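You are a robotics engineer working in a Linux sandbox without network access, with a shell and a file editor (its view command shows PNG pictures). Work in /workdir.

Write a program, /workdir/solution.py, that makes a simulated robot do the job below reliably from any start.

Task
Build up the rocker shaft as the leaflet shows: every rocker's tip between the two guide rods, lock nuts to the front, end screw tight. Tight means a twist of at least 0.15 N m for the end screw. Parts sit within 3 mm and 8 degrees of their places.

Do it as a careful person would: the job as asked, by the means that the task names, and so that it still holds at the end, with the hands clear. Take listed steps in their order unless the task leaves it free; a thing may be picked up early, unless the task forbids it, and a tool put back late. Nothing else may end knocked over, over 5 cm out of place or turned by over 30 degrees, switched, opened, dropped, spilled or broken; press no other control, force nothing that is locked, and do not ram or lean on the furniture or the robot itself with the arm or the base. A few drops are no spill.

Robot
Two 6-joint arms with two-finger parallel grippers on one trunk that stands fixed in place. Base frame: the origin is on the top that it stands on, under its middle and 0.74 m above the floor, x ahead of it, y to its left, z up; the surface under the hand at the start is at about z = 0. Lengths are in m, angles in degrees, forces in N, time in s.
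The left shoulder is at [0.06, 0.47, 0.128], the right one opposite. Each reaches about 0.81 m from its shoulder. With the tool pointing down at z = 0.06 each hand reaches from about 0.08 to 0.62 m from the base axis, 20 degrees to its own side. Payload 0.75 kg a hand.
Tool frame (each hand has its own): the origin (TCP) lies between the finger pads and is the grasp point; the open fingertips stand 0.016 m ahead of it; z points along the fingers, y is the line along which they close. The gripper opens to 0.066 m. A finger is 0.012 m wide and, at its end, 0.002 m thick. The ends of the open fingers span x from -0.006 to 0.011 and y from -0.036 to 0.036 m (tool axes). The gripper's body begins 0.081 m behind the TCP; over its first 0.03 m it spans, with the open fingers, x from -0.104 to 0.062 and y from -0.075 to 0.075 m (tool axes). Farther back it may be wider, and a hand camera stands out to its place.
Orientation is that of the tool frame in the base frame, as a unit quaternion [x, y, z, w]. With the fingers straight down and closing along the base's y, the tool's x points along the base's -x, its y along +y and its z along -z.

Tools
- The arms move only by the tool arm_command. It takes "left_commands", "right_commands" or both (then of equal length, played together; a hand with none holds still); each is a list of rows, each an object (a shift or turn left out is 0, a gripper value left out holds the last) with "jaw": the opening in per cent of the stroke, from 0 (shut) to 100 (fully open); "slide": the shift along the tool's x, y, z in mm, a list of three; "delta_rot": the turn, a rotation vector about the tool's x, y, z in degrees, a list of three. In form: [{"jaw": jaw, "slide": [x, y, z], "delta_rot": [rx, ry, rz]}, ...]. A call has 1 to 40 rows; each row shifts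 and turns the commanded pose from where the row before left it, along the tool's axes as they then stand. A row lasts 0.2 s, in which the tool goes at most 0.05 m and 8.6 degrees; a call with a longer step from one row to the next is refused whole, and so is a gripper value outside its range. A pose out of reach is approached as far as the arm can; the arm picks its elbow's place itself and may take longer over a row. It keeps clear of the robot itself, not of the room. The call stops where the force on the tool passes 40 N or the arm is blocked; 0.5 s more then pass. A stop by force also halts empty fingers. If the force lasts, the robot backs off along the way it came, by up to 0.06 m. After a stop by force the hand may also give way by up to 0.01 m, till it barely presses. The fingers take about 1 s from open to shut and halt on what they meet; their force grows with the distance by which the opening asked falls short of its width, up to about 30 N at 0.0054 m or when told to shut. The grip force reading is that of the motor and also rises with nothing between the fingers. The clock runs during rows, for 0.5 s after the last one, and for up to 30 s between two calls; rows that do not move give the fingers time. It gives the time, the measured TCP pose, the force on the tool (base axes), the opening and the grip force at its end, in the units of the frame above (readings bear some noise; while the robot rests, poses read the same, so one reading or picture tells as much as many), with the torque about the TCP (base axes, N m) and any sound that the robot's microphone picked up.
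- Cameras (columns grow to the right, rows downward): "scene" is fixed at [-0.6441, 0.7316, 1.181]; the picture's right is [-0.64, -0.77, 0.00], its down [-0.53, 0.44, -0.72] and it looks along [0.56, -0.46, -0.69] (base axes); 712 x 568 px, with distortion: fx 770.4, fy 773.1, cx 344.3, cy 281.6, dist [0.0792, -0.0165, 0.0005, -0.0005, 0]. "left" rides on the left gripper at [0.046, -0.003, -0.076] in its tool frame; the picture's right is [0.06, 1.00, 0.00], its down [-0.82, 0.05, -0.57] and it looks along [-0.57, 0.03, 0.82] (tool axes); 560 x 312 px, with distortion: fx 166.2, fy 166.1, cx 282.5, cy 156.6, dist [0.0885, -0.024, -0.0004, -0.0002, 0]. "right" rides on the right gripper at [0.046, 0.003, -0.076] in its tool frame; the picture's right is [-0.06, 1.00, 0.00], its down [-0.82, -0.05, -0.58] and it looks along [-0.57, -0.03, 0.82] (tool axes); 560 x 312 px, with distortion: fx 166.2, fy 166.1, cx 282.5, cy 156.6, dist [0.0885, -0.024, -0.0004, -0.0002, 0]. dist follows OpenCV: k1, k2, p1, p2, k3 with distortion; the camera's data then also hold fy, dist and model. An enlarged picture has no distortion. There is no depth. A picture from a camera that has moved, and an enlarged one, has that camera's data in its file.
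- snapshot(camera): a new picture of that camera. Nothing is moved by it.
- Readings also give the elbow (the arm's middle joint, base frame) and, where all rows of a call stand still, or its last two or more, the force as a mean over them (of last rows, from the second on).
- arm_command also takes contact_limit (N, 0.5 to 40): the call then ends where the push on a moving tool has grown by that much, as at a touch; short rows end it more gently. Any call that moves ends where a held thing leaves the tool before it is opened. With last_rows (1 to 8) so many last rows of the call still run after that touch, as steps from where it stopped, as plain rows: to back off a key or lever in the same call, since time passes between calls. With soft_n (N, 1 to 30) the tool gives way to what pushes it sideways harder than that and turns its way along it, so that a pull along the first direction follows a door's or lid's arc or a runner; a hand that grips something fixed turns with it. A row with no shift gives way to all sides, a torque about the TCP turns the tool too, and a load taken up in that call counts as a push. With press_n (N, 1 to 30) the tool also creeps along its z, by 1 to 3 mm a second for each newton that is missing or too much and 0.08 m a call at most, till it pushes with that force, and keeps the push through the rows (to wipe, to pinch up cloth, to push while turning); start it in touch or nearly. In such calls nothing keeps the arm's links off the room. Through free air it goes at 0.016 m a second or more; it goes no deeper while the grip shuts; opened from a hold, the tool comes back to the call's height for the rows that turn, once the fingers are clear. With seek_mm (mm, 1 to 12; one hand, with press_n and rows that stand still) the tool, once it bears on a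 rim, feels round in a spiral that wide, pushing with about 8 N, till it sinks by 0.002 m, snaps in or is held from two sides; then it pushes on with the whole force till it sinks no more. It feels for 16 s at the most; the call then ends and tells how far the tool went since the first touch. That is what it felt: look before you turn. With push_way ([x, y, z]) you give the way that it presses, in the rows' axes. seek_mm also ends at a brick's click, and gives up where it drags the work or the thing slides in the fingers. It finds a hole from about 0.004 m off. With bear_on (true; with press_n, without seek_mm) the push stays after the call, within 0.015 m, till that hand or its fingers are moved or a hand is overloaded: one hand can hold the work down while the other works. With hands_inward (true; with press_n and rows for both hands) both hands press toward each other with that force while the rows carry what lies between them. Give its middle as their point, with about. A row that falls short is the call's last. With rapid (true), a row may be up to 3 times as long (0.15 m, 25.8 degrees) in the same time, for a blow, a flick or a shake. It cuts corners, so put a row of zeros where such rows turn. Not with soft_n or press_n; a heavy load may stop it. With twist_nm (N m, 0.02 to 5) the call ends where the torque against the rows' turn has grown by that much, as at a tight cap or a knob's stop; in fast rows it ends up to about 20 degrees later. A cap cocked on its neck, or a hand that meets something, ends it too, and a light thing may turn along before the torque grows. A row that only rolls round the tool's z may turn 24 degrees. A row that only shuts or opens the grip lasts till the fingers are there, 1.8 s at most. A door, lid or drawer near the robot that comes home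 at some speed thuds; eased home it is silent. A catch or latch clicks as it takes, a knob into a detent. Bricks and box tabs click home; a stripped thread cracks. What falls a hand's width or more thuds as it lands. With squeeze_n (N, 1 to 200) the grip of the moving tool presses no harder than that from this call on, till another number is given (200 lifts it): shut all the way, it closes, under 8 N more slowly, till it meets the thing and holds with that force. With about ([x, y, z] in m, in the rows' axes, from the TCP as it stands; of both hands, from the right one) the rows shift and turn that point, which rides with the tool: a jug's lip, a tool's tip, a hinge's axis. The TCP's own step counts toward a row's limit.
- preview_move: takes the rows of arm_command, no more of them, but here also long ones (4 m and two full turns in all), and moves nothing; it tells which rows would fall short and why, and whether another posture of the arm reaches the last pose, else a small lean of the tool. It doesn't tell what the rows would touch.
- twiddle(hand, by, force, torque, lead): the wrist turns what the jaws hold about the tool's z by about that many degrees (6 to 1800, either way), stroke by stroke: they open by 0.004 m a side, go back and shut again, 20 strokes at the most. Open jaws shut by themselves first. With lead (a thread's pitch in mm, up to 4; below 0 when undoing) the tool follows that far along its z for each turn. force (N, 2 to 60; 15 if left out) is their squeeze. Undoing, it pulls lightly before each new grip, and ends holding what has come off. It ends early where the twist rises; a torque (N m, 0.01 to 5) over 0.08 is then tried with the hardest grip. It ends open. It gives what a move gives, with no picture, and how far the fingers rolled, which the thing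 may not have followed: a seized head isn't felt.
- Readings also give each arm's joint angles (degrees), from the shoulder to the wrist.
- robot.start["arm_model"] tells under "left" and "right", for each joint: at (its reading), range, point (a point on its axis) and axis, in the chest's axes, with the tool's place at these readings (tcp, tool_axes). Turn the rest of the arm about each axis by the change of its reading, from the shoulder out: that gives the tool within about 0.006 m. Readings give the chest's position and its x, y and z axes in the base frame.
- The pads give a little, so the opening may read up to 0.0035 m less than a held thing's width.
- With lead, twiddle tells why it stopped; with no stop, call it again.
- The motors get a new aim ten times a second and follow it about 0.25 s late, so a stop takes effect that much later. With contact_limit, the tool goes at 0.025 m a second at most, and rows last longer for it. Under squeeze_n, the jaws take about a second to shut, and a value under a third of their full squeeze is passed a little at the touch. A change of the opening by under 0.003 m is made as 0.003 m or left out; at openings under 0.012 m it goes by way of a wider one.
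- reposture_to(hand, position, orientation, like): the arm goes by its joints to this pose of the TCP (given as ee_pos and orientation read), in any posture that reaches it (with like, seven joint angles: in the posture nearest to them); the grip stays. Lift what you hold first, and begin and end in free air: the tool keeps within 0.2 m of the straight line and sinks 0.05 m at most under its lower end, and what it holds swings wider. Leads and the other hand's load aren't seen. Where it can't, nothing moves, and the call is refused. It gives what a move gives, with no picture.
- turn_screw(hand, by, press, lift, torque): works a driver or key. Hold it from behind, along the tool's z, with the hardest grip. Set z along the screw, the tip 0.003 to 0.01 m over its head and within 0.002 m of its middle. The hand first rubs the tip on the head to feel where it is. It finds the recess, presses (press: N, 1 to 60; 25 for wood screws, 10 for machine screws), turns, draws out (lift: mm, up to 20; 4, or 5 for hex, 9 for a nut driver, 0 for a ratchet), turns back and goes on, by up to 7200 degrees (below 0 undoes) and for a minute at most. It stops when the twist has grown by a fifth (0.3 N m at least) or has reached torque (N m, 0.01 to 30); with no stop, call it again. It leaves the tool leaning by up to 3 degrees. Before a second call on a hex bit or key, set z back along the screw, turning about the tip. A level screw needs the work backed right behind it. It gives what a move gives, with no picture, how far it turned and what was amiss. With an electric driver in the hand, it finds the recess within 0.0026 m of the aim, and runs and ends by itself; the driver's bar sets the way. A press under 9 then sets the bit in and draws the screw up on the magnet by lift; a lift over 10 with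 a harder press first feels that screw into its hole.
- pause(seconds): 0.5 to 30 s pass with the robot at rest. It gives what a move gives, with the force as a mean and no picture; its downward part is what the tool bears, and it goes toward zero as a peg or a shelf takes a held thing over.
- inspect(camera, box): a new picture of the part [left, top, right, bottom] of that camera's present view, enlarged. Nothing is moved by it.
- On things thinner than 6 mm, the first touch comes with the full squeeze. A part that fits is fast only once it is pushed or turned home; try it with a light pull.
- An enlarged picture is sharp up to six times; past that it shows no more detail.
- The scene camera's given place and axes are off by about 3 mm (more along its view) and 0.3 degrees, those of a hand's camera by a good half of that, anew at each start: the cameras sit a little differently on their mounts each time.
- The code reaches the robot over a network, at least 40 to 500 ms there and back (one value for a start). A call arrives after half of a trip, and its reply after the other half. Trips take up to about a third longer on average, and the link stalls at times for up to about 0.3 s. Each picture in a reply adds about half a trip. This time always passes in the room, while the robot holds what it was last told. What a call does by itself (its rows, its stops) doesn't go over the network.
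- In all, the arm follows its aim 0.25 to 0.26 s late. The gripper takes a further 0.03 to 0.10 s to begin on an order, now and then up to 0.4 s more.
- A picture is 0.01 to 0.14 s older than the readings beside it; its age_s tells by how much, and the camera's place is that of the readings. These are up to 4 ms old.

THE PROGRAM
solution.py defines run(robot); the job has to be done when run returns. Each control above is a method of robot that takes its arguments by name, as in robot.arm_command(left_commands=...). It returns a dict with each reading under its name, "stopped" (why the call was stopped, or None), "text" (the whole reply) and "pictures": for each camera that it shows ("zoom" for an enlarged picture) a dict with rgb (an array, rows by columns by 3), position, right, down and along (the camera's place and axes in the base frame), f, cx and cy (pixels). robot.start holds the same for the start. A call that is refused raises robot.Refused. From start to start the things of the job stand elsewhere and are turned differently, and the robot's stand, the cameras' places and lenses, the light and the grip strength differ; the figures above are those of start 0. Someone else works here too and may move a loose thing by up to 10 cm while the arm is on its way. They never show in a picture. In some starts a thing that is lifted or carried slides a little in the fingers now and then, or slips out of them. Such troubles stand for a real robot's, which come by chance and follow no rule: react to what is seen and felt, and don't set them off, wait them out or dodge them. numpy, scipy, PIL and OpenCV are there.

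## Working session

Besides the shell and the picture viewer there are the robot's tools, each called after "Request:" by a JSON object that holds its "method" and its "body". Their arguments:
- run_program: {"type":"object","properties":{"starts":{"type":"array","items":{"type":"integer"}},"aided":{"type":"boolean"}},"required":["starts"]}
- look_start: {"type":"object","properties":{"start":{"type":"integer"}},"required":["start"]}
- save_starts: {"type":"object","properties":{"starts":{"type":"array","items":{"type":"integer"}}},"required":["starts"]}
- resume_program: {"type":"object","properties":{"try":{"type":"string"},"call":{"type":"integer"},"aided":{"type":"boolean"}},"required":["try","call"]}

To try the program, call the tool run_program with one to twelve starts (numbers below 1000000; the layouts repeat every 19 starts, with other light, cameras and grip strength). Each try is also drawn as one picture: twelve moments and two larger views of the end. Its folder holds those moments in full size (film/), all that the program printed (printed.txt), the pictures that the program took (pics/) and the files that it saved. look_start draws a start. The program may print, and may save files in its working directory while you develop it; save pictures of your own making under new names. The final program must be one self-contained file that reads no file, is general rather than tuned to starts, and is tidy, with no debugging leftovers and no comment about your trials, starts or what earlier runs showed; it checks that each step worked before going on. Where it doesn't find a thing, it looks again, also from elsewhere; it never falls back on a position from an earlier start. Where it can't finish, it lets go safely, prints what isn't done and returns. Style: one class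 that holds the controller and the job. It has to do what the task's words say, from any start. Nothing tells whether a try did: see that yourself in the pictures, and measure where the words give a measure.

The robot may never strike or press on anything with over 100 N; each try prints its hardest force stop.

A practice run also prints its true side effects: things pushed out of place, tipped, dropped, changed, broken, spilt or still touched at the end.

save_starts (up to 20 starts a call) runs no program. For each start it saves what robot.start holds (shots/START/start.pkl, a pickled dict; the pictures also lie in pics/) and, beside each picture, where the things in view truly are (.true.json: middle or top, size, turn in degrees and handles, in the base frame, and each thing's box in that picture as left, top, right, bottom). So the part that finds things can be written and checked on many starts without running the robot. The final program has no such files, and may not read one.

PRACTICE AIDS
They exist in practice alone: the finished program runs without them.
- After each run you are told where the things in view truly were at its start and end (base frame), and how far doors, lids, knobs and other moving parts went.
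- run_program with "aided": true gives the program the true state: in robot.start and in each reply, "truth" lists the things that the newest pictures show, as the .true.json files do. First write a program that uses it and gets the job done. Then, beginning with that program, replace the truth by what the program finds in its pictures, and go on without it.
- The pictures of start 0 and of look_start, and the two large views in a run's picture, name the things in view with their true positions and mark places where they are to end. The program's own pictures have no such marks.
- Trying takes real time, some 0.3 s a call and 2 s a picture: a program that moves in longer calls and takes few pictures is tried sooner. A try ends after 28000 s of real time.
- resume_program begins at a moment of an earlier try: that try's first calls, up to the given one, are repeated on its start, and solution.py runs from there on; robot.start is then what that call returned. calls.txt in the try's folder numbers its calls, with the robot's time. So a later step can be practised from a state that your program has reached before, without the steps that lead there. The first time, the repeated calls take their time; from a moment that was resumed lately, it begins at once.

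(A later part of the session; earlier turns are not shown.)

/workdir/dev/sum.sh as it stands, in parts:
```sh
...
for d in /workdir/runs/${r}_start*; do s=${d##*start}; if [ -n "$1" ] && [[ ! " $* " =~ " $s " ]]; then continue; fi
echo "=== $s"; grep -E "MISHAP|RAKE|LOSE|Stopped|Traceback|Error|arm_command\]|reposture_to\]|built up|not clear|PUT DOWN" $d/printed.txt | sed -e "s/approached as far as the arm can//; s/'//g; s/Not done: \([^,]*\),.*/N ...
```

Request:
{"method": "run_program", "body": {"starts": [13,18,11,17,2,5,8,9,12,14,15,16], "aided": true}}

```text
start 13: the program ran to its end; ended at 2026 s after 1408 calls; force stops 0; side effects: rs collar0 on the floor; picture: runs/039_start13/film.png
truly, at the start (base frame, m): thrust collar middle [0.216, 0.138, 0.005], turned 108.0 degrees; exhaust rocker middle [0.255, -0.285, 0.008], turned 118.0 degrees; shaft pedestal middle [0.32, 0.167, 0.01], turned 56.0 degrees; intake rocker middle [0.296, -0.138, 0.008], turned 130.0 degrees; spacer sleeve middle [0.214, 0.253, 0.01], turned 96.0 degrees; intake rocker middle [0.2, -0.182, 0.008], turned 80.0 degrees; shaft pedestal middle [0.2, 0.196, 0.01], turned 73.0 degrees; exhaust rocker middle [0.14, -0.301, 0.008], turned 94.0 degrees; spacer sleeve middle [0.076, 0.183, 0.01], turned 97.0 degrees; exhaust rocker middle [0.05, -0.298, 0.008], turned 71.0 degrees; shaft pedestal middle [-0.086, 0.077, 0.01], turned 119.0 degrees; intake rocker middle [0.109, -0.185, 0.008], turned 77.0 degrees; shaft end cap middle [0.091, 0.248, 0.006], turned 125.0 degrees; end screw middle [0.241, 0.32, 0.031], turned 83.0 degrees; hex key middle [0.172, 0.329, 0.048], turned 83.0 degrees; screw block middle [0.206, 0.324, 0.018], turned 83.0 degrees
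truly, at the end (base frame, m): thrust collar middle [1.085, 0.55, -0.735], turned 41.0 degrees; exhaust rocker middle [0.151, 0.001, 0.054], turned 93.0 degrees; shaft pedestal middle [0.143, -0.005, 0.072], turned 88.0 degrees; intake rocker middle [0.151, 0.001, 0.234], turned 91.0 degrees; spacer sleeve middle [0.15, -0.005, 0.18], turned 138.0 degrees; intake rocker middle [0.152, 0.001, 0.09], turned 86.0 degrees; shaft pedestal middle [0.143, -0.005, 0.144], turned 88.0 degrees; exhaust rocker middle [0.151, 0.001, 0.162], turned 94.0 degrees; spacer sleeve middle [0.15, -0.005, 0.108], turned -178.0 degrees; exhaust rocker middle [0.151, 0.001, 0.198], turned 90.0 degrees; shaft pedestal middle [0.143, -0.005, 0.216], turned 91.0 degrees; intake rocker middle [0.151, 0.001, 0.126], turned 93.0 degrees; shaft end cap middle [0.091, 0.248, 0.006], turned 125.0 degrees; end screw middle [0.241, 0.32, 0.031], turned 83.0 degrees; screw block middle [0.206, 0.324, 0.018], turned 83.0 degrees; hex key middle [0.29, 0.106, 0.008], turned -74.0 degrees
t found ['mount', 'fetch', 'search']
Trying again: the collar was not found
[945 t=1516 v403] MISHAP the collar was not found ['mount', 'fetch', 'search']
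Trying again: the collar was not found
[1037 t=1618 v473] MISHAP the collar was not found ['mount', 'fetch', 'search']
Trying again: the collar was not found
[1129 t=1719 v543] MISHAP the collar was not found ['mount', 'fetch', 'search']
Trying again: the collar was not found
[1221 t=1820 v613] MISHAP the collar was not found ['mount', 'fetch', 'search']
Trying again: the collar was not found
[1314 t=1922 v684] MISHAP the collar was not found ['mount', 'fetch', 'search']
Trying again: the collar was not found
[1406 t=2022 v754] MISHAP the collar was not found ['mount', 'fetch', 'search']
Stopped: the collar was not found. Not done: part 13 (collar), the check of part 13, part 14 (cap), the check of part 14, the end screw, running the screw down, setting the key, tightening, putting the key back.
[1406 t=2022 v754] MARK clear_hands

start 18: the program ran to its end; ended at 2348 s after 1345 calls; force stops 0; side effects: none; picture: runs/039_start18/film.png
truly, at the start (base frame, m): thrust collar middle [0.223, -0.099, 0.005], turned -67.0 degrees; exhaust rocker middle [0.025, 0.166, 0.008], turned -57.0 degrees; shaft pedestal middle [-0.013, -0.084, 0.01], turned -81.0 degrees; intake rocker middle [0.101, 0.134, 0.008], turned -89.0 degrees; spacer sleeve middle [0.016, -0.259, 0.01], turned -79.0 degrees; intake rocker middle [0.164, 0.146, 0.008], turned -91.0 degrees; shaft pedestal middle [0.099, -0.194, 0.01], turned -92.0 degrees; exhaust rocker middle [0.102, 0.285, 0.008], turned -93.0 degrees; spacer sleeve middle [0.297, -0.133, 0.01], turned -68.0 degrees; exhaust rocker middle [0.222, 0.293, 0.008], turned -66.0 degrees; shaft pedestal middle [0.168, -0.2, 0.01], turned -96.0 degrees; intake rocker middle [0.329, 0.025, 0.008], turned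 -130.0 degrees; thrust collar middle [0.247, -0.013, 0.005], turned -65.0 degrees; shaft end cap middle [0.336, -0.248, 0.006], turned -62.0 degrees; end screw middle [0.158, -0.325, 0.031], turned -115.0 degrees; hex key middle [0.221, -0.354, 0.048], turned -115.0 degrees
truly, at the end (base frame, m): 
8, 3.8] T=[-0.12, 0.16, -0.11] w=27.0 g=33.0
[1339 t=2331 v444]  settle [-0.59  0.83 -2.59  0.14  0.28  0.05] -> [-0.19  0.89  0.04  0.35 -0.13 -0.05] 1 moves
[1340 t=2332 v444]  slide [ 301.9  -176.46   17.55] err [ 0.49 -0.46 -1.27 -0.16  0.02 -0.04] F=[-2.6, -2.9, 4.4] T=[-0.14, -0.13, -0.07] w=27.0 g=32.6
[1340 t=2332 v444] LAND cap [ 295.08 -174.53    2.74] z axis [-0.1  -0.01  0.99] tool lean -53
[1341 t=2334 v444]  jaws 47.0 F=[-3.6, -3.9, 0.7] T=[0.06, -0.12, -0.05] w=47.1 g=0.1
[1342 t=2336 v444]  slide [ 332.81 -175.43   43.65] err [ 0.43 -0.76 -0.29  0.2  -0.11  0.14] F=[-13.0, -7.2, 0.7] T=[0.18, -0.1, -0.01] w=47.1 g=0.0
[1342 t=2336 v444] LOSE cap [ 295.08 -174.53    2.74]
[1342 t=2336 v444] MISHAP no grip on the cap reaches its place ['mount', 'fetch']
Stopped: no grip on the cap reaches its place. Not done: part 14 (cap), the check of part 14, the end screw, running the screw down, setting the key, tightening, putting the key back.
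[1342 t=2336 v444] MARK clear_hands

start 11: the program ran to its end; ended at 486 s after 228 calls; force stops 0; side effects: none; picture: runs/039_start11/film.png
truly, at the start (base frame, m): thrust collar middle [0.068, -0.074, 0.005], turned -68.0 degrees; exhaust rocker middle [-0.02, 0.187, 0.008], turned -99.0 degrees; shaft pedestal middle [0.098, -0.15, 0.01], turned -68.0 degrees; intake rocker middle [0.048, 0.121, 0.008], turned -108.0 degrees; spacer sleeve middle [-0.002, -0.115, 0.01], turned -56.0 degrees; intake rocker middle [0.138, 0.205, 0.008], turned -85.0 degrees; shaft pedestal middle [0.265, -0.07, 0.01], turned -94.0 degrees; exhaust rocker middle [0.063, 0.273, 0.008], turned -55.0 degrees; spacer sleeve middle [0.235, -0.154, 0.01], turned -58.0 degrees; exhaust rocker middle [0.205, 0.357, 0.008], turned -62.0 degrees; shaft pedestal middle [0.334, -0.02, 0.01], turned -56.0 degrees; intake rocker middle [0.304, 0.07, 0.008], turned -127.0 degrees; thrust collar middle [0.184, -0.061, 0.005], turned -90.0 degrees; shaft end cap middle [0.342, -0.106, 0.006], turned -73.0 degrees; end screw middle [0.22, -0.283, 0.031], turned -79.0 degrees; leaflet middle [0.438, 0.43, 0.133], turned -89.0 degrees
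truly, at the end (base frame, m): thrust collar middle [0.15, 0.055, 0.051], turned -151.0 degrees; exhaust rocker middle [-0.02, 0.187, 0.008], turned -99.0 degrees; shaft pedestal middle [0.098, -0.15, 0.01], turned -68.0 degrees; intake rocker middle [0.048, 0.121, 0.008], turned -108.0 degrees; spacer sleeve middle [-0.002, -0.115, 0.01], turned -56.0 degrees; intake rocker middle [0.138, 0.205, 0.008], turned -85.0 degrees; shaft pedestal middle [0.265, -0.07, 0.01], turned -94.0 degrees; exhaust rocker middle [0.063, 0.273, 0.008], turned -55.0 degrees; spacer sleeve middle [0.235, -0.154, 0.01], turned -58.0 degrees; exhaust rocker middle [0.148, 0.049, 0.064], turned -93.0 degrees; shaft pedestal middle [0.334, -0.02, 0.01], turned -56.0 degrees; intake rocker middle [0.304, 0.07, 0.008], turned -127.0 degrees; thrust collar middle [0.15, 0.055, 0.041], turned 179.0 degrees; shaft end cap middle [0.342, -0.106, 0.006], turned -73.0 degrees; end screw middle [0.22, -0.283, 0.031], turned -79.0 degrees; hex key middle [0.289, -0.27, 0.048], turned -79.0 degrees
71   jig [155.34  47.21]
[223 t=470 v92]  track exhaust ok p [155.18  47.19  50.73] axis [0.03 0.03] yaw -94.4 agree 0.77   jig [155.36  47.21]
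[226 t=480 v93]  track exhaust ok p [155.22  47.21  51.06] axis [0.07 0.06] yaw -90.8 agree 0.65   jig [155.38  47.22]
[226 t=480 v93] MISHAP the exhaust is not on its seat ['check_seat']
Stopped: the exhaust is not on its seat. Not done: the check of part 2, part 3 (pedestal), the check of part 3, part 4 (intake), the check of part 4, part 5 (sleeve), the check of part 5, part 6 (intake), the check of part 6, part 7 (pedestal), the check of part 7, part 8 (exhaust), the check of part 8, part 9 (sleeve), the check of part 9, part 10 (exhaust), the check of part 10, part 11 (pedestal), the check of part 11, part 12 (intake), the check of part 12, part 13 (collar), the check of part 13, part 14 (cap), the check of part 14, the end screw, running the screw down, setting the key, tightening, putting the key back.
[226 t=480 v93] MARK clear_hands

start 17: the program ran to its end; ended at 1878 s after 919 calls; force stops 0; side effects: none; picture: runs/039_start17/film.png
truly, at the start (base frame, m): thrust collar middle [0.162, -0.062, 0.005], turned -107.0 degrees; exhaust rocker middle [0.089, 0.305, 0.008], turned -60.0 degrees; shaft pedestal middle [0.095, -0.142, 0.01], turned -122.0 degrees; intake rocker middle [0.047, 0.182, 0.008], turned -92.0 degrees; spacer sleeve middle [0.131, -0.215, 0.01], turned -107.0 degrees; intake rocker middle [0.326, 0.09, 0.008], turned -91.0 degrees; shaft pedestal middle [0.318, -0.04, 0.01], turned -78.0 degrees; exhaust rocker middle [0.185, 0.303, 0.008], turned -109.0 degrees; spacer sleeve middle [0.236, -0.177, 0.01], turned -82.0 degrees; exhaust rocker middle [0.316, 0.323, 0.008], turned -91.0 degrees; shaft pedestal middle [0.334, -0.116, 0.01], turned -75.0 degrees; intake rocker middle [0.411, 0.076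, 0.008], turned -129.0 degrees; thrust collar middle [0.239, -0.061, 0.005], turned -91.0 degrees; shaft end cap middle [0.184, -0.131, 0.006], turned -105.0 degrees; end screw middle [0.193, -0.317, 0.031], turned -76.0 degrees; hex key middle [0.261, -0.3, 0.048], turned -76.0 degrees
truly, at the end (base frame, m): thrust collar middle [0.2, 0.055, 0.247], turned -165.0 degrees; exhaust rocker middle [0.199, 0.049, 0.198], turned -90.0 degrees; shaft pedestal middle [0.207, 0.055, 0.216], turned -89.0 degrees; intake rocker middle [0.199, 0.049, 0.234], turned -90.0 degrees; spacer sleeve middle [0.2, 0.055, 0.18], turned 104.0 degrees; intake rocker middle [0.199, 0.049, 0.09], turned -86.0 degrees; shaft pedestal middle [0.207, 0.055, 0.144], turned -92.0 degrees; exhaust rocker middle [0.199, 0.049, 0.162], turned -86.0 degrees; spacer sleeve middle [0.2, 0.055, 0.108], turned 146.0 degrees; exhaust rocker middle [0.199, 0.049, 0.054], turned -87.0 degrees; shaft pedestal middle [0.207, 0.055, 0.072], turned -91.0 degrees; intake rocker middle [0.199, 0.049, 0.126], turned -85.0 degrees; thrust collar middle [0.2, 0.055, 0.041], turned -180.0 degrees; shaft end cap middle [0.2, 0.055, 0.259], turned 118.0 degrees; end screw middle [0.2, 0.055, 0.26], turned 98.0 degrees; hex key middle [0.259, -0.301, 0.048], turned 106.0 degrees
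19] F=[9.3, 7.4, -1.9] T=[0.06, 0.17, 0.02] w=23.2 g=6.9
[912 t=1863 v254]  nudge z 19.0 err [ 1.21  0.82 -1.22  0.59 -0.95 -0.33] F=[1.2, 1.0, 3.5] T=[-0.18, 0.01, -0.02] w=23.2 g=6.9
[913 t=1865 v254]  nudge z 12.5 err [ 0.28  0.1  -0.37  0.27 -0.34 -0.12] F=[2.3, 1.8, 3.6] T=[-0.15, 0.12, 0.05] w=23.2 g=6.9
[914 t=1866 v254]  nudge z 6.0 err [ 1.25  0.56 -0.48  0.51 -0.65 -0.14] F=[2.4, 1.1, 4.1] T=[-0.08, 0.07, 0.06] w=23.2 g=7.5
[915 t=1868 v254]  jaws 36 F=[0.9, 0.7, -0.7] T=[0.02, 0.06, 0.01] w=36.2 g=0.1
[916 t=1871 v254]  slide [ 285.87 -258.69  117.44] err [ 1.49  1.1   1.17  0.15 -0.49  0.13] F=[-8.7, -7.8, -0.4] T=[0.16, -0.1, 0.02] w=36.2 g=0.0
[917 t=1871 v255]  track key ok p [ 259.35 -297.93    4.96] axis [ 0.36 -0.36] yaw 104.1 agree 0.73   jig [201.04  56.74]
[917 t=1871 v255]  track block ok p [ 259.68 -298.36   -0.01] axis [0. 0.] yaw -76.5 agree 1.00   jig [201.04  56.74]
The rocker shaft is built up and its end screw is tight.
[917 t=1871 v255] MARK clear_hands

start 2: the program ran to its end; ended at 1203 s after 537 calls; force stops 0; side effects: none; picture: runs/039_start2/film.png
truly, at the start (base frame, m): thrust collar middle [0.133, -0.034, 0.005], turned -85.0 degrees; exhaust rocker middle [0.09, 0.133, 0.008], turned -112.0 degrees; shaft pedestal middle [0.175, -0.196, 0.01], turned -98.0 degrees; intake rocker middle [0.194, 0.178, 0.008], turned -69.0 degrees; spacer sleeve middle [0.203, -0.257, 0.01], turned -76.0 degrees; intake rocker middle [0.264, 0.137, 0.008], turned -95.0 degrees; shaft pedestal middle [0.359, -0.108, 0.01], turned -70.0 degrees; exhaust rocker middle [0.153, 0.283, 0.008], turned -53.0 degrees; spacer sleeve middle [0.253, -0.205, 0.01], turned -121.0 degrees; exhaust rocker middle [0.313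, 0.286, 0.008], turned -105.0 degrees; shaft pedestal middle [0.357, -0.183, 0.01], turned -128.0 degrees; intake rocker middle [0.439, 0.091, 0.008], turned -98.0 degrees; thrust collar middle [0.265, -0.138, 0.005], turned -69.0 degrees; shaft end cap middle [0.34, -0.279, 0.006], turned -88.0 degrees; end screw middle [0.207, -0.34, 0.031], turned -124.0 degrees; hex key middle [0.265, -0.379, 0.048], turned -124.0 degrees
truly, at the end (base frame, m): thrust collar middle [0.133, -0.034, 0.005], turned -85.0 degrees; exhaust rocker middle [0.243, 0.33, 0.008], turned -110.0 degrees; shaft pedestal middle [0.175, -0.196, 0.01], turned -98.0 degrees; intake rocker middle [0.249, -0.001, 0.09], turned -93.0 degrees; spacer sleeve middle [0.25, 0.005, 0.108], turned 150.0 degrees; intake rocker middle [0.291, 0.192, 0.008], turned -107.0 degrees; shaft pedestal middle [0.285, -0.147, 0.019], turned 16.0 degrees; exhaust rocker middle [0.153, 0.283, 0.008], turned -53.0 degrees; spacer sleeve middle [0.25, 0.005, 0.128], turned 89.0 degrees; exhaust rocker middle [0.249, -0.001, 0.054], turned -86.0 degrees; shaft pedestal middle [0.257, 0.005, 0.072], turned -93.0 degrees; intake rocker middle [0.249, 0.0, 0.146], turned -91.0 degrees; thrust collar middle [0.25, 0.005, 0.041], turned 179.0 degrees; shaft end cap middle [0.34, -0.279, 0.006], turned -88.0 degrees; end screw middle [0.207, -0.34, 0.031], turned -124.0 degrees; hex key middle [0.265, -0.379, 0.048], turned -124.0 degrees
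[0.15 0.06] yaw -84.0 agree 0.00   jig [250.17  -0.34]
[525 t=1140 v188]  track intake ok p [249.95  -0.22 125.59] axis [0.15 0.06] yaw -89.8 agree 0.65   jig [250.19  -0.39]
[529 t=1158 v189]  track intake ok p [250.41  -0.18 112.85] axis [0.19 0.14] yaw -78.4 agree 0.31   jig [250.17  -0.47]
[534 t=1187 v190]  track intake ok p [250.23  -0.32 126.68] axis [0.16 0.08] yaw -85.3 agree 0.56   jig [250.17  -0.53]
[534 t=1187 v190] MISHAP the intake is not on its seat ['check_seat']
Stopped: the intake is not on its seat. Not done: the check of part 6, part 7 (pedestal), the check of part 7, part 8 (exhaust), the check of part 8, part 9 (sleeve), the check of part 9, part 10 (exhaust), the check of part 10, part 11 (pedestal), the check of part 11, part 12 (intake), the check of part 12, part 13 (collar), the check of part 13, part 14 (cap), the check of part 14, the end screw, running the screw down, setting the key, tightening, putting the key back.
[534 t=1187 v190] MARK clear_hands

start 5: the program ran to its end; ended at 1690 s after 966 calls; force stops 0; side effects: none; picture: runs/039_start5/film.png
truly, at the start (base frame, m): thrust collar middle [0.028, -0.078, 0.005], turned -120.0 degrees; exhaust rocker middle [0.05, 0.207, 0.008], turned -88.0 degrees; shaft pedestal middle [0.106, -0.2, 0.01], turned -97.0 degrees; intake rocker middle [0.079, 0.09, 0.008], turned -73.0 degrees; spacer sleeve middle [0.237, -0.202, 0.01], turned -67.0 degrees; intake rocker middle [0.178, 0.148, 0.008], turned -72.0 degrees; shaft pedestal middle [0.304, -0.076, 0.01], turned -102.0 degrees; exhaust rocker middle [0.197, 0.25, 0.008], turned -119.0 degrees; spacer sleeve middle [0.328, -0.196, 0.01], turned -121.0 degrees; exhaust rocker middle [0.291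, 0.295, 0.008], turned -105.0 degrees; shaft pedestal middle [0.385, -0.149, 0.01], turned -94.0 degrees; intake rocker middle [0.275, 0.159, 0.008], turned -84.0 degrees; thrust collar middle [0.218, -0.131, 0.005], turned -81.0 degrees; shaft end cap middle [0.228, -0.319, 0.006], turned -76.0 degrees; end screw middle [0.079, -0.323, 0.031], turned -109.0 degrees; hex key middle [0.145, -0.345, 0.048], turned -109.0 degrees
truly, at the end (base frame, m): thrust collar middle [0.2, 0.005, 0.247], turned 178.0 degrees; exhaust rocker middle [0.199, -0.001, 0.198], turned -90.0 degrees; shaft pedestal middle [0.207, 0.005, 0.216], turned -90.0 degrees; intake rocker middle [0.199, -0.001, 0.234], turned -90.0 degrees; spacer sleeve middle [0.2, 0.005, 0.108], turned -178.0 degrees; intake rocker middle [0.199, -0.001, 0.126], turned -85.0 degrees; shaft pedestal middle [0.207, 0.005, 0.144], turned -92.0 degrees; exhaust rocker middle [0.199, -0.001, 0.162], turned -89.0 degrees; spacer sleeve middle [0.2, 0.005, 0.18], turned 117.0 degrees; exhaust rocker middle [0.199, -0.001, 0.054], turned -88.0 degrees; shaft pedestal middle [0.207, 0.005, 0.072], turned -92.0 degrees; intake rocker middle [0.199, -0.001, 0.09], turned -86.0 degrees; thrust collar middle [0.2, 0.005, 0.041], turned 178.0 degrees; shaft end cap middle [0.2, 0.005, 0.259], turned -28.0 degrees; end screw middle [0.2, 0.005, 0.26], turned -61.0 degrees; hex key middle [0.143, -0.346, 0.048], turned -115.0 degrees
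F=[5.8, 1.9, -0.3] T=[0.04, 0.18, 0.03] w=23.3 g=6.4
[959 t=1675 v290]  nudge z 19.0 err [ 0.33  0.24 -0.72 -0.25 -0.26  0.03] F=[2.2, 0.4, 4.1] T=[0.07, 0.18, -0.08] w=23.3 g=6.9
[960 t=1676 v290]  nudge z 12.5 err [ 1.38 -0.32 -0.71 -0.26  0.   -0.79] F=[3.1, 0.4, 3.7] T=[-0.01, 0.1, -0.13] w=23.3 g=6.2
[961 t=1678 v290]  nudge z 6.0 err [ 2.02 -0.29 -3.76  0.07 -0.43 -1.06] F=[1.7, -2.0, 2.9] T=[0.14, 0.08, 0.02] w=23.3 g=7.4
[962 t=1679 v290]  jaws 36 F=[2.2, -1.8, 2.3] T=[0.1, 0.12, 0.11] w=36.3 g=0.0
[963 t=1681 v290]  slide [ 166.31 -388.72  119.36] err [ 1.7   0.23 -0.91 -0.49 -0.88 -0.34] F=[-6.0, 3.2, -2.2] T=[-0.07, -0.17, -0.17] w=36.3 g=0.0
[964 t=1681 v291]  track key ok p [ 146.55 -342.89    5.89] axis [ 2.84 -1.26] yaw -108.0 agree 0.59   jig [202.43   8.27]
[964 t=1681 v291]  track block ok p [ 148.54 -343.05   -0.01] axis [-0.  0.] yaw -108.6 agree 0.95   jig [202.43   8.27]
The rocker shaft is built up and its end screw is tight.
[964 t=1681 v291] MARK clear_hands

start 8: the program ran to its end; ended at 2413 s after 1359 calls; force stops 0; side effects: none; picture: runs/039_start8/film.png
truly, at the start (base frame, m): thrust collar middle [0.098, -0.053, 0.005], turned -98.0 degrees; exhaust rocker middle [0.025, 0.186, 0.008], turned -122.0 degrees; shaft pedestal middle [0.054, -0.144, 0.01], turned -107.0 degrees; intake rocker middle [0.12, 0.154, 0.008], turned -122.0 degrees; spacer sleeve middle [0.233, -0.133, 0.01], turned -63.0 degrees; intake rocker middle [0.227, 0.184, 0.008], turned -90.0 degrees; shaft pedestal middle [0.335, -0.065, 0.01], turned -56.0 degrees; exhaust rocker middle [0.093, 0.296, 0.008], turned -88.0 degrees; spacer sleeve middle [0.33, -0.125, 0.01], turned -113.0 degrees; exhaust rocker middle [0.181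, 0.33, 0.008], turned -120.0 degrees; shaft pedestal middle [0.425, -0.026, 0.01], turned -125.0 degrees; intake rocker middle [0.283, 0.222, 0.008], turned -100.0 degrees; thrust collar middle [0.326, 0.017, 0.005], turned -94.0 degrees; shaft end cap middle [0.231, -0.208, 0.006], turned -70.0 degrees; end screw middle [0.086, -0.277, 0.031], turned -115.0 degrees; leaflet middle [0.449, 0.325, 0.133], turned -98.0 degrees
truly, at the end (base frame, m): exhaust rocker middle [0.199, 0.049, 0.162], turned -89.0 degrees; shaft pedestal middle [0.207, 0.055, 0.216], turned 90.0 degrees; intake rocker middle [0.199, 0.049, 0.09], turned -85.0 degrees; spacer sleeve middle [0.2, 0.055, 0.108], turned 154.0 degrees; intake rocker middle [0.199, 0.049, 0.126], turned -94.0 degrees; shaft pedestal middle [0.207, 0.055, 0.144], turned -90.0 degrees; exhaust rocker middle [0.199, 0.049, 0.198], turned -90.0 degrees; spacer sleeve middle [0.2, 0.055, 0.18], turned -13.0 degrees; exhaust rocker middle [0.199, 0.049, 0.054], turned -88.0 degrees; shaft pedestal middle [0.206, 0.055, 0.072], turned -91.0 degrees; intake rocker middle [0.199, 0.049, 0.234], turned -90.0 degrees; thrust collar middle [0.2, 0.055, 0.247], turned 11.0 degrees; shaft end cap middle [0.2, 0.055, 0.259], turned 179.0 degrees; end screw middle [0.2, 0.055, 0.26], turned 106.0 degrees; hex key middle [0.147, -0.311, 0.048], turned -110.0 degrees; leaflet middle [0.449, 0.325, 0.133], turned -98.0 degrees
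  0.11 -1.02 -0.02  0.04 -1.69] F=[3.0, -0.9, 5.4] T=[-0.09, 0.16, 0.02] w=6.1 g=7.0
[1352 t=2394 v450]  nudge z 12.5 err [ 0.25  0.2  -0.87 -0.09  0.13 -1.66] F=[3.8, -0.8, 5.4] T=[-0.07, 0.2, 0.05] w=6.1 g=7.0
[1353 t=2395 v450]  nudge z 6.0 err [ 0.42  0.18  0.05  0.03 -0.06 -1.87] F=[-0.3, -1.4, 3.4] T=[-0.07, 0.19, 0.05] w=6.1 g=7.0
[1353 t=2395 v450] LAND key [ 149.55 -305.23    5.94] z axis [0. 0. 1.] tool lean -59
[1354 t=2397 v450]  jaws 36 F=[-1.1, -1.5, 0.9] T=[0.02, -0.02, 0.03] w=36.0 g=0.0
[1355 t=2400 v450]  slide [ 191.83 -323.24   74.7 ] err [ 1.59 -0.03 -0.97 -0.03  0.36 -0.09] F=[-2.2, 0.6, -6.3] T=[0.12, -0.19, -0.02] w=36.0 g=0.0
[1356 t=2400 v451]  track key ok p [ 150.35 -305.04    5.7 ] axis [ 0.16 -0.4 ] yaw -115.6 agree 0.67   jig [199.73  55.5 ]
[1356 t=2400 v451]  track block ok p [ 149.14 -304.96   -0.01] axis [ 0. -0.] yaw -114.8 agree 0.61   jig [199.73  55.5 ]
The rocker shaft is built up and its end screw is tight.
[1356 t=2400 v451] MARK clear_hands

start 9: the program ran to its end; ended at 315 s after 147 calls; force stops 3, the hardest at 47 N; side effects: rs collar1 on the floor; picture: runs/039_start9/film.png
truly, at the start (base frame, m): thrust collar middle [0.083, -0.021, 0.005], turned -63.0 degrees; exhaust rocker middle [0.102, 0.169, 0.008], turned -97.0 degrees; shaft pedestal middle [0.104, -0.113, 0.01], turned -82.0 degrees; intake rocker middle [0.135, 0.067, 0.008], turned -114.0 degrees; spacer sleeve middle [0.204, -0.217, 0.01], turned -91.0 degrees; intake rocker middle [0.194, 0.187, 0.008], turned -76.0 degrees; shaft pedestal middle [0.341, -0.131, 0.01], turned -75.0 degrees; exhaust rocker middle [0.242, 0.294, 0.008], turned -97.0 degrees; spacer sleeve middle [0.386, -0.194, 0.01], turned -105.0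 degrees; exhaust rocker middle [0.259, 0.191, 0.008], turned -94.0 degrees; shaft pedestal middle [0.441, -0.112, 0.01], turned -91.0 degrees; intake rocker middle [0.391, 0.042, 0.008], turned -105.0 degrees; thrust collar middle [0.359, -0.062, 0.005], turned -123.0 degrees; shaft end cap middle [0.388, -0.252, 0.006], turned -76.0 degrees; end screw middle [0.27, -0.364, 0.031], turned -61.0 degrees; hex key middle [0.331, -0.33, 0.048], turned -61.0 degrees
truly, at the end (base frame, m): thrust collar middle [0.083, -0.021, 0.005], turned -63.0 degrees; exhaust rocker middle [0.102, 0.169, 0.008], turned -97.0 degrees; shaft pedestal middle [0.104, -0.113, 0.01], turned -82.0 degrees; intake rocker middle [0.135, 0.067, 0.008], turned -114.0 degrees; spacer sleeve middle [0.204, -0.217, 0.01], turned -91.0 degrees; intake rocker middle [0.194, 0.187, 0.008], turned -76.0 degrees; shaft pedestal middle [0.283, -0.116, 0.01], turned -73.0 degrees; exhaust rocker middle [0.242, 0.294, 0.008], turned -97.0 degrees; spacer sleeve middle [0.386, -0.194, 0.01], turned -105.0 degrees; exhaust rocker middle [0.259, 0.191, 0.008], turned -94.0 degrees; shaft pedestal middle [0.441, -0.112, 0.01], turned -91.0 degrees; intake rocker middle [0.391, 0.042, 0.008], turned -105.0 degrees; thrust collar middle [-0.315, -3.279, -0.726], turned -89.0 degrees; shaft end cap middle [0.388, -0.252, 0.006], turned -76.0 degrees; end screw middle [0.27, -0.364, 0.031], turned -61.0 degrees; hex key middle [0.331, -0.33, 0.048], turned -61.0 degrees
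0.  0.] yaw -75.1 agree 0.15   jig [244.75   1.78]
   [145 arm_command]  stops so far: 3, the hardest at 47 N
[145 t=312 v52] MISHAP a place is out of reach ['check_seat', 'travel']
Stopped: a place is out of reach. Not done: the check of part 1, part 2 (exhaust), the check of part 2, part 3 (pedestal), the check of part 3, part 4 (intake), the check of part 4, part 5 (sleeve), the check of part 5, part 6 (intake), the check of part 6, part 7 (pedestal), the check of part 7, part 8 (exhaust), the check of part 8, part 9 (sleeve), the check of part 9, part 10 (exhaust), the check of part 10, part 11 (pedestal), the check of part 11, part 12 (intake), the check of part 12, part 13 (collar), the check of part 13, part 14 (cap), the check of part 14, the end screw, running the screw down, setting the key, tightening, putting the key back.
[145 t=312 v52] MARK clear_hands 
   [146 arm_command]  stops so far: 3, the hardest at 47 N
   [147 arm_command]  stops so far: 3, the hardest at 47 N

start 12: the program ran to its end; ended at 1773 s after 978 calls; force stops 0; side effects: none; picture: runs/039_start12/film.png
truly, at the start (base frame, m): thrust collar middle [0.101, -0.003, 0.005], turned -118.0 degrees; exhaust rocker middle [0.054, 0.291, 0.008], turned -59.0 degrees; shaft pedestal middle [0.048, -0.127, 0.01], turned -101.0 degrees; intake rocker middle [0.1, 0.135, 0.008], turned -97.0 degrees; spacer sleeve middle [0.27, -0.102, 0.01], turned -130.0 degrees; intake rocker middle [0.209, 0.204, 0.008], turned -74.0 degrees; shaft pedestal middle [0.2, -0.13, 0.01], turned -99.0 degrees; exhaust rocker middle [0.187, 0.334, 0.008], turned -97.0 degrees; spacer sleeve middle [0.345, -0.169, 0.01], turned -120.0 degrees; exhaust rocker middle [0.268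, 0.323, 0.008], turned -94.0 degrees; shaft pedestal middle [0.379, -0.021, 0.01], turned -104.0 degrees; intake rocker middle [0.314, 0.127, 0.008], turned -110.0 degrees; thrust collar middle [0.318, 0.022, 0.005], turned -71.0 degrees; shaft end cap middle [0.324, -0.092, 0.006], turned -82.0 degrees; hex key middle [0.214, -0.316, 0.048], turned -64.0 degrees; leaflet middle [0.44, 0.412, 0.133], turned -82.0 degrees
truly, at the end (base frame, m): thrust collar middle [0.2, 0.055, 0.247], turned -150.0 degrees; exhaust rocker middle [0.199, 0.049, 0.198], turned -90.0 degrees; shaft pedestal middle [0.207, 0.055, 0.216], turned -90.0 degrees; intake rocker middle [0.199, 0.05, 0.234], turned -91.0 degrees; spacer sleeve middle [0.2, 0.055, 0.18], turned 105.0 degrees; intake rocker middle [0.199, 0.049, 0.09], turned -89.0 degrees; shaft pedestal middle [0.207, 0.055, 0.144], turned -93.0 degrees; exhaust rocker middle [0.199, 0.049, 0.162], turned -85.0 degrees; spacer sleeve middle [0.2, 0.055, 0.108], turned 121.0 degrees; exhaust rocker middle [0.199, 0.049, 0.054], turned -89.0 degrees; shaft pedestal middle [0.207, 0.055, 0.072], turned -93.0 degrees; intake rocker middle [0.199, 0.049, 0.126], turned -86.0 degrees; thrust collar middle [0.2, 0.055, 0.041], turned -120.0 degrees; shaft end cap middle [0.2, 0.055, 0.259], turned 58.0 degrees; end screw middle [0.2, 0.055, 0.26], turned 55.0 degrees; hex key middle [0.214, -0.317, 0.048], turned 115.0 degrees
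.5, 0.8, 2.8] T=[-0.06, 0.08, -0.09] w=23.1 g=6.9
[971 t=1756 v291]  nudge z 19.0 err [ 1.27  0.52  0.    0.32 -0.54  0.02] F=[1.1, 0.3, 3.9] T=[-0.16, 0.14, -0.03] w=23.1 g=7.4
[972 t=1758 v291]  nudge z 12.5 err [ 1.12  0.65 -0.23  0.51 -1.23  0.17] F=[-2.5, 1.2, 2.8] T=[-0.11, 0.1, 0.0] w=23.1 g=6.4
[973 t=1759 v291]  nudge z 6.0 err [ 1.27  0.38 -0.52  0.08 -0.56  0.2 ] F=[3.8, 0.8, 3.0] T=[-0.09, 0.08, -0.05] w=23.1 g=6.7
[974 t=1760 v291]  jaws 36 F=[2.2, 1.3, 0.9] T=[-0.08, 0.11, -0.01] w=36.0 g=0.0
[975 t=1763 v291]  slide [ 256.54 -329.27  119.04] err [-0.29  0.55  0.11  0.12 -0.01  0.03] F=[-7.1, -2.0, -1.2] T=[0.18, -0.12, -0.04] w=36.0 g=0.1
[976 t=1763 v292]  track key ok p [ 212.9  -315.01    4.24] axis [-1.26  1.12] yaw 116.9 agree 0.82   jig [194.91  57.28]
[976 t=1763 v292]  track block ok p [ 212.17 -313.91   -0.01] axis [0.01 0.  ] yaw -63.4 agree 0.99   jig [194.91  57.28]
The rocker shaft is built up and its end screw is tight.
[976 t=1763 v292] MARK clear_hands

start 14: the program ran to its end; ended at 1344 s after 815 calls; force stops 0; side effects: none; picture: runs/039_start14/film.png
truly, at the start (base frame, m): thrust collar middle [0.126, -0.041, 0.005], turned -74.0 degrees; exhaust rocker middle [0.063, 0.267, 0.008], turned -77.0 degrees; shaft pedestal middle [0.069, -0.111, 0.01], turned -93.0 degrees; intake rocker middle [0.071, 0.145, 0.008], turned -103.0 degrees; spacer sleeve middle [0.198, -0.132, 0.01], turned -68.0 degrees; intake rocker middle [0.308, 0.09, 0.008], turned -61.0 degrees; shaft pedestal middle [0.364, -0.054, 0.01], turned -67.0 degrees; exhaust rocker middle [0.183, 0.219, 0.008], turned -54.0 degrees; spacer sleeve middle [0.135, -0.149, 0.01], turned -116.0 degrees; exhaust rocker middle [0.236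, 0.349, 0.008], turned -64.0 degrees; shaft pedestal middle [0.273, -0.149, 0.01], turned -60.0 degrees; intake rocker middle [0.273, 0.244, 0.008], turned -109.0 degrees; thrust collar middle [0.301, -0.052, 0.005], turned -68.0 degrees; shaft end cap middle [0.21, -0.194, 0.006], turned -118.0 degrees; end screw middle [0.09, -0.303, 0.031], turned -67.0 degrees; leaflet middle [0.466, 0.4, 0.133], turned -92.0 degrees
truly, at the end (base frame, m): thrust collar middle [0.2, 0.055, 0.247], turned -116.0 degrees; exhaust rocker middle [0.199, 0.049, 0.198], turned -90.0 degrees; shaft pedestal middle [0.207, 0.055, 0.216], turned 90.0 degrees; intake rocker middle [0.199, 0.049, 0.234], turned -90.0 degrees; spacer sleeve middle [0.2, 0.055, 0.108], turned 170.0 degrees; intake rocker middle [0.199, 0.049, 0.126], turned -86.0 degrees; shaft pedestal middle [0.207, 0.055, 0.072], turned -93.0 degrees; exhaust rocker middle [0.199, 0.049, 0.054], turned -85.0 degrees; spacer sleeve middle [0.2, 0.055, 0.18], turned 107.0 degrees; exhaust rocker middle [0.199, 0.049, 0.162], turned -86.0 degrees; shaft pedestal middle [0.207, 0.055, 0.144], turned -91.0 degrees; intake rocker middle [0.199, 0.049, 0.09], turned -86.0 degrees; thrust collar middle [0.2, 0.055, 0.041], turned -149.0 degrees; shaft end cap middle [0.2, 0.055, 0.259], turned 71.0 degrees; end screw middle [0.2, 0.055, 0.261], turned -166.0 degrees; screw block middle [0.122, -0.289, 0.018], turned -67.0 degrees
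rip, part)), None)
  File "solution.py", line 1481, in <genexpr>
    return next((plan for plan in self.plans(part, self.grips(part, leans), place)
                                  ~~~~~~~~~~^^^^^^^^^^^^^^^^^^^^^^^^^^^^^^^^^^^^^^
  File "solution.py", line 1401, in plans
    q = self.posture(hand, grip, p, R, 1.2)
  File "solution.py", line 1371, in posture
    return self.reach(hand, p + R @ grip.p, R @ grip.R, spare)
           ~~~~~~~~~~^^^^^^^^^^^^^^^^^^^^^^^^^^^^^^^^^^^^^^^^^
  File "solution.py", line 488, in reach
    q = inverse(hand, p - cal[BASE], R)
  File "solution.py", line 126, in inverse
    out, span = np.hypot(*wrist[:2]), np.linalg.norm(wrist)
                                      ~~~~~~~~~~~~~~^^^^^^^
    if isComplexType(x.dtype.type):
       ~~~~~~~~~~~~~^^^^^^^^^^^^^^
RecursionError: maximum recursion depth exceeded

start 15: the program ran to its end; ended at 916 s after 499 calls; force stops 0; side effects: none; picture: runs/039_start15/film.png
truly, at the start (base frame, m): thrust collar middle [0.062, -0.059, 0.005], turned -69.0 degrees; exhaust rocker middle [0.062, 0.221, 0.008], turned -118.0 degrees; shaft pedestal middle [0.084, -0.129, 0.01], turned -100.0 degrees; intake rocker middle [0.142, 0.2, 0.008], turned -87.0 degrees; spacer sleeve middle [0.093, -0.239, 0.01], turned -95.0 degrees; intake rocker middle [0.084, 0.07, 0.008], turned -77.0 degrees; shaft pedestal middle [0.343, -0.018, 0.01], turned -101.0 degrees; exhaust rocker middle [0.199, 0.305, 0.008], turned -54.0 degrees; spacer sleeve middle [0.343, -0.149, 0.01], turned -101.0 degrees; exhaust rocker middle [0.276, 0.296, 0.008], turned -84.0 degrees; shaft pedestal middle [0.408, -0.091, 0.01], turned -59.0 degrees; intake rocker middle [0.212, 0.187, 0.008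], turned -80.0 degrees; thrust collar middle [0.294, 0.039, 0.005], turned -102.0 degrees; shaft end cap middle [0.395, -0.156, 0.006], turned -53.0 degrees; end screw middle [0.159, -0.31, 0.031], turned -85.0 degrees; hex key middle [0.229, -0.303, 0.048], turned -85.0 degrees
truly, at the end (base frame, m): thrust collar middle [0.2, 0.056, 0.041], turned -180.0 degrees; exhaust rocker middle [0.199, 0.049, 0.182], turned -93.0 degrees; shaft pedestal middle [0.207, 0.055, 0.164], turned -92.0 degrees; intake rocker middle [0.198, 0.049, 0.126], turned -95.0 degrees; spacer sleeve middle [0.093, -0.239, 0.01], turned -95.0 degrees; intake rocker middle [0.084, 0.07, 0.008], turned -77.0 degrees; shaft pedestal middle [0.207, 0.055, 0.144], turned -89.0 degrees; exhaust rocker middle [0.199, 0.305, 0.008], turned -54.0 degrees; spacer sleeve middle [0.2, 0.055, 0.108], turned 115.0 degrees; exhaust rocker middle [0.198, 0.05, 0.054], turned -95.0 degrees; shaft pedestal middle [0.207, 0.055, 0.072], turned -93.0 degrees; intake rocker middle [0.199, 0.049, 0.09], turned -90.0 degrees; thrust collar middle [0.294, 0.039, 0.005], turned -102.0 degrees; shaft end cap middle [0.395, -0.156, 0.006], turned -53.0 degrees; end screw middle [0.159, -0.31, 0.031], turned -85.0 degrees; hex key middle [0.229, -0.303, 0.048], turned -85.0 degrees
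t
[489 t=890 v165]  track exhaust unseen p [203.26  54.06 154.04] axis [-0.14  0.1 ] yaw -89.4 agree 0.00   jig [203.26  54.06]
[491 t=894 v166]  track exhaust ok p [203.44  53.91 162.43] axis [-0.09  0.08] yaw -84.7 agree 0.61   jig [203.25  54.12]
[494 t=902 v167]  track exhaust ok p [202.88  54.15 168.3 ] axis [-0.18  0.13] yaw -92.6 agree 0.73   jig [203.28  54.1 ]
[497 t=911 v168]  track exhaust ok p [203.11  54.02 164.49] axis [-0.15  0.1 ] yaw -90.6 agree 0.38   jig [203.28  54.13]
[497 t=911 v168] MISHAP the exhaust is not on its seat ['check_seat']
Stopped: the exhaust is not on its seat. Not done: the check of part 8, part 9 (sleeve), the check of part 9, part 10 (exhaust), the check of part 10, part 11 (pedestal), the check of part 11, part 12 (intake), the check of part 12, part 13 (collar), the check of part 13, part 14 (cap), the check of part 14, the end screw, running the screw down, setting the key, tightening, putting the key back.
[497 t=911 v168] MARK clear_hands

start 16: the program ran to its end; ended at 2289 s after 1295 calls; force stops 0; side effects: none; picture: runs/039_start16/film.png
truly, at the start (base frame, m): thrust collar middle [0.15, -0.005, 0.005], turned -119.0 degrees; exhaust rocker middle [0.074, 0.184, 0.008], turned -115.0 degrees; shaft pedestal middle [0.092, -0.095, 0.01], turned -84.0 degrees; intake rocker middle [0.087, 0.083, 0.008], turned -102.0 degrees; spacer sleeve middle [0.079, -0.256, 0.01], turned -69.0 degrees; intake rocker middle [0.208, 0.153, 0.008], turned -115.0 degrees; shaft pedestal middle [0.171, -0.184, 0.01], turned -94.0 degrees; exhaust rocker middle [0.195, 0.283, 0.008], turned -96.0 degrees; spacer sleeve middle [0.17, -0.238, 0.01], turned -98.0 degrees; exhaust rocker middle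 [0.253, 0.252, 0.008], turned -97.0 degrees; shaft pedestal middle [0.48, -0.109, 0.01], turned -58.0 degrees; intake rocker middle [0.375, 0.079, 0.008], turned -85.0 degrees; thrust collar middle [0.226, -0.125, 0.005], turned -108.0 degrees; shaft end cap middle [0.275, -0.21, 0.006], turned -52.0 degrees; end screw middle [0.29, -0.388, 0.031], turned -68.0 degrees; hex key middle [0.355, -0.361, 0.048], turned -68.0 degrees
truly, at the end (base frame, m): thrust collar middle [0.25, 0.005, 0.247], turned -121.0 degrees; exhaust rocker middle [0.249, -0.001, 0.198], turned -90.0 degrees; shaft pedestal middle [0.257, 0.005, 0.144], turned -92.0 degrees; intake rocker middle [0.249, 0.0, 0.126], turned -91.0 degrees; spacer sleeve middle [0.25, 0.005, 0.18], turned 174.0 degrees; intake rocker middle [0.249, -0.001, 0.09], turned -85.0 degrees; shaft pedestal middle [0.257, 0.005, 0.216], turned -90.0 degrees; exhaust rocker middle [0.249, -0.001, 0.054], turned -90.0 degrees; spacer sleeve middle [0.25, 0.005, 0.108], turned 119.0 degrees; exhaust rocker middle [0.249, -0.001, 0.162], turned -87.0 degrees; shaft pedestal middle [0.257, 0.005, 0.072], turned -90.0 degrees; intake rocker middle [0.249, -0.001, 0.234], turned -90.0 degrees; thrust collar middle [0.25, 0.005, 0.041], turned 59.0 degrees; shaft end cap middle [0.25, 0.005, 0.259], turned 171.0 degrees; end screw middle [0.25, 0.005, 0.26], turned -46.0 degrees; hex key middle [0.355, -0.363, 0.048], turned -69.0 degrees
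2.8, 1.5, -2.9] T=[0.04, 0.09, 0.06] w=23.4 g=7.5
[1288 t=2272 v391]  nudge z 19.0 err [ 1.17 -0.14  0.11 -0.15 -0.46  0.1 ] F=[-0.9, -0.8, 2.5] T=[0.0, 0.1, -0.08] w=23.4 g=6.9
[1289 t=2274 v391]  nudge z 12.5 err [ 0.63  0.03  0.81  0.26 -0.55  0.36] F=[-1.8, -0.5, 2.3] T=[0.14, 0.05, 0.08] w=23.4 g=6.8
[1290 t=2275 v391]  nudge z 6.0 err [ 0.34  0.21 -0.36  0.62 -1.02  0.47] F=[-1.2, -1.0, 3.3] T=[0.13, 0.16, 0.11] w=23.4 g=7.0
[1291 t=2276 v391]  jaws 36 F=[2.2, -1.5, 2.6] T=[0.1, 0.13, 0.12] w=36.3 g=0.1
[1292 t=2279 v391]  slide [ 399.6  -386.38  113.98] err [ 0.54 -0.35  0.78  0.18 -0.12 -0.17] F=[-13.1, 0.0, -0.2] T=[0.06, -0.2, -0.01] w=36.3 g=0.0
[1293 t=2279 v392]  track key ok p [ 350.95 -360.03    4.88] axis [0.35 0.08] yaw -67.3 agree 0.70   jig [247.06   5.22]
[1293 t=2279 v392]  track block ok p [ 350.75 -359.73   -0.01] axis [0. 0.] yaw -67.7 agree 0.97   jig [247.06   5.22]
The rocker shaft is built up and its end screw is tight.
[1293 t=2279 v392] MARK clear_hands
```

```bash
cd /workdir; for s in 11 2 15 9; do echo "=== $s"; grep -E "MISHAP|RAKE|LOSE|DROP|NEW .* LYING|FACE|LAND|Stopped|Traceback|Error|arm_command\]|PUT DOWN|MARK mount" runs/039_start$s/printed.txt | sed -e "s/'//g; s/Not done.*//" | cut -c1-150 | awk '{k=$0; sub(/^[^]]*]/,"",k); if (seen[k]++<1) print}' | head -42; done
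```

```text
=== 11
[37 t=82 v23] MARK mount 1
[55 t=114 v30] DROP over the shaft
[56 t=116 v30] MISHAP test drop [mount, thread, thread, align]
[57 t=117 v30] LOSE collar [155.79  47.57 264.21]
[105 t=203 v49] MARK mount 2
[116 t=229 v53] PUT DOWN
[172 t=341 v69] MISHAP the exhaust is not on its seat [check_seat]
Stopped: the exhaust is not on its seat. 
=== 2
[37 t=72 v23] MARK mount 1
[77 t=136 v35] MARK mount 2
[91 t=167 v39] DROP exhaust [230. 280.   8.] tilt 117
[93 t=170 v39] MISHAP test drop [mount, thread, drop]
[94 t=172 v39] LOSE exhaust [227.01 280.56 126.68]
[98 t=182 v41] FACE exhaust upside down
[112 t=202 v47] PUT DOWN
[164 t=283 v62] MARK mount 3
[179 t=314 v66] DROP pedestal [ 290. -140.    8.] tilt 90
[182 t=319 v66] LOSE pedestal [ 292.07 -139.2    83.62]
[236 t=408 v90] MARK mount 4
[249 t=437 v94] DROP intake [290. 140.   8.] tilt 118
[252 t=442 v94] LOSE intake [289.98 140.43 122.94]
[257 t=454 v96] FACE intake upside down
[263 t=460 v101] NEW pedestal [ 298.12 -169.08   19.  ] 96 LYING 90
[317 t=548 v116] MARK mount 5
[331 t=576 v122] DROP over the shaft
[332 t=578 v122] MISHAP test drop [mount, thread, thread, align]
[333 t=579 v122] LOSE sleeve [253.82  -0.85 267.63]
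   [376 arm_command]  heard: thud
[402 t=679 v153] MARK mount 6
[456 t=803 v166] MISHAP the intake is not on its seat [check_seat]
Stopped: the intake is not on its seat. 
=== 15
[37 t=80 v23] MARK mount 1
[76 t=148 v35] MARK mount 2
[113 t=215 v46] MARK mount 3
[155 t=285 v58] MARK mount 4
[191 t=350 v69] MARK mount 5
[230 t=423 v80] MARK mount 6
[269 t=490 v91] MARK mount 7
[294 t=530 v99] DROP over the shaft
[295 t=533 v99] MISHAP test drop [mount, thread, thread, align]
   [297 arm_command] stopped in row 6 (right hand): the held thing left the tool; the commanded pose is now the measured one stopped in row 6 (right h
[297 t=537 v99] PUT DOWN
[309 t=556 v102] LOSE pedestal [ 294.66 -125.08   -0.  ]
[309 t=556 v102] MISHAP the pedestal is no longer where it was [mount, fetch, pick, approach, approach, look]
   [340 arm_command]  heard: thud
[367 t=646 v120] MARK mount 8
[383 t=674 v124] DROP exhaust [168.    97.41   0.03] tilt 0
[385 t=678 v124] MISHAP test drop [mount, thread, drop]
[386 t=680 v124] LOSE exhaust [172.29  95.63 180.06]
[390 t=684 v126] FACE exhaust False
[443 t=786 v144] MISHAP the exhaust is not on its seat [check_seat]
Stopped: the exhaust is not on its seat. 
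=== 9
[38 t=84 v23] MARK mount 1
   [68 arm_command] stopped in row 4 (right hand): the held thing left the tool; the commanded pose is now the measured one stopped in row 4 (right ha
[68 t=136 v31] MISHAP the arm was stopped [mount, thread, thread, nudge, nudge]
   [107 arm_command] stopped in row 6 (left hand): the force on the tool passed its limit at 43 N (the readings are from after the stop); the commande
   [109 arm_command] stopped in row 5 (left hand): the force on the tool passed its limit at 47 N (the readings are from after the stop); the commande
[109 t=202 v38] MISHAP the arm was stopped [mount, carry_down, slide, slide]
   [112 arm_command] stopped in row 3 (left hand): the force on the tool passed its limit at 43 N (the readings are from after the stop); the commande
[112 t=206 v39] MISHAP the arm was stopped on its way [check_seat, take_turn, park, travel]
   [115 arm_command]  heard: thud, thud, thud | stops so far: 3, the hardest at 47 N
   [116 arm_command]  heard: thud, thud | stops so far: 3, the hardest at 47 N
   [117 arm_command]  stops so far: 3, the hardest at 47 N
[125 t=259 v42] MISHAP a place is out of reach [check_seat, travel]
Stopped: a place is out of reach. 
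```

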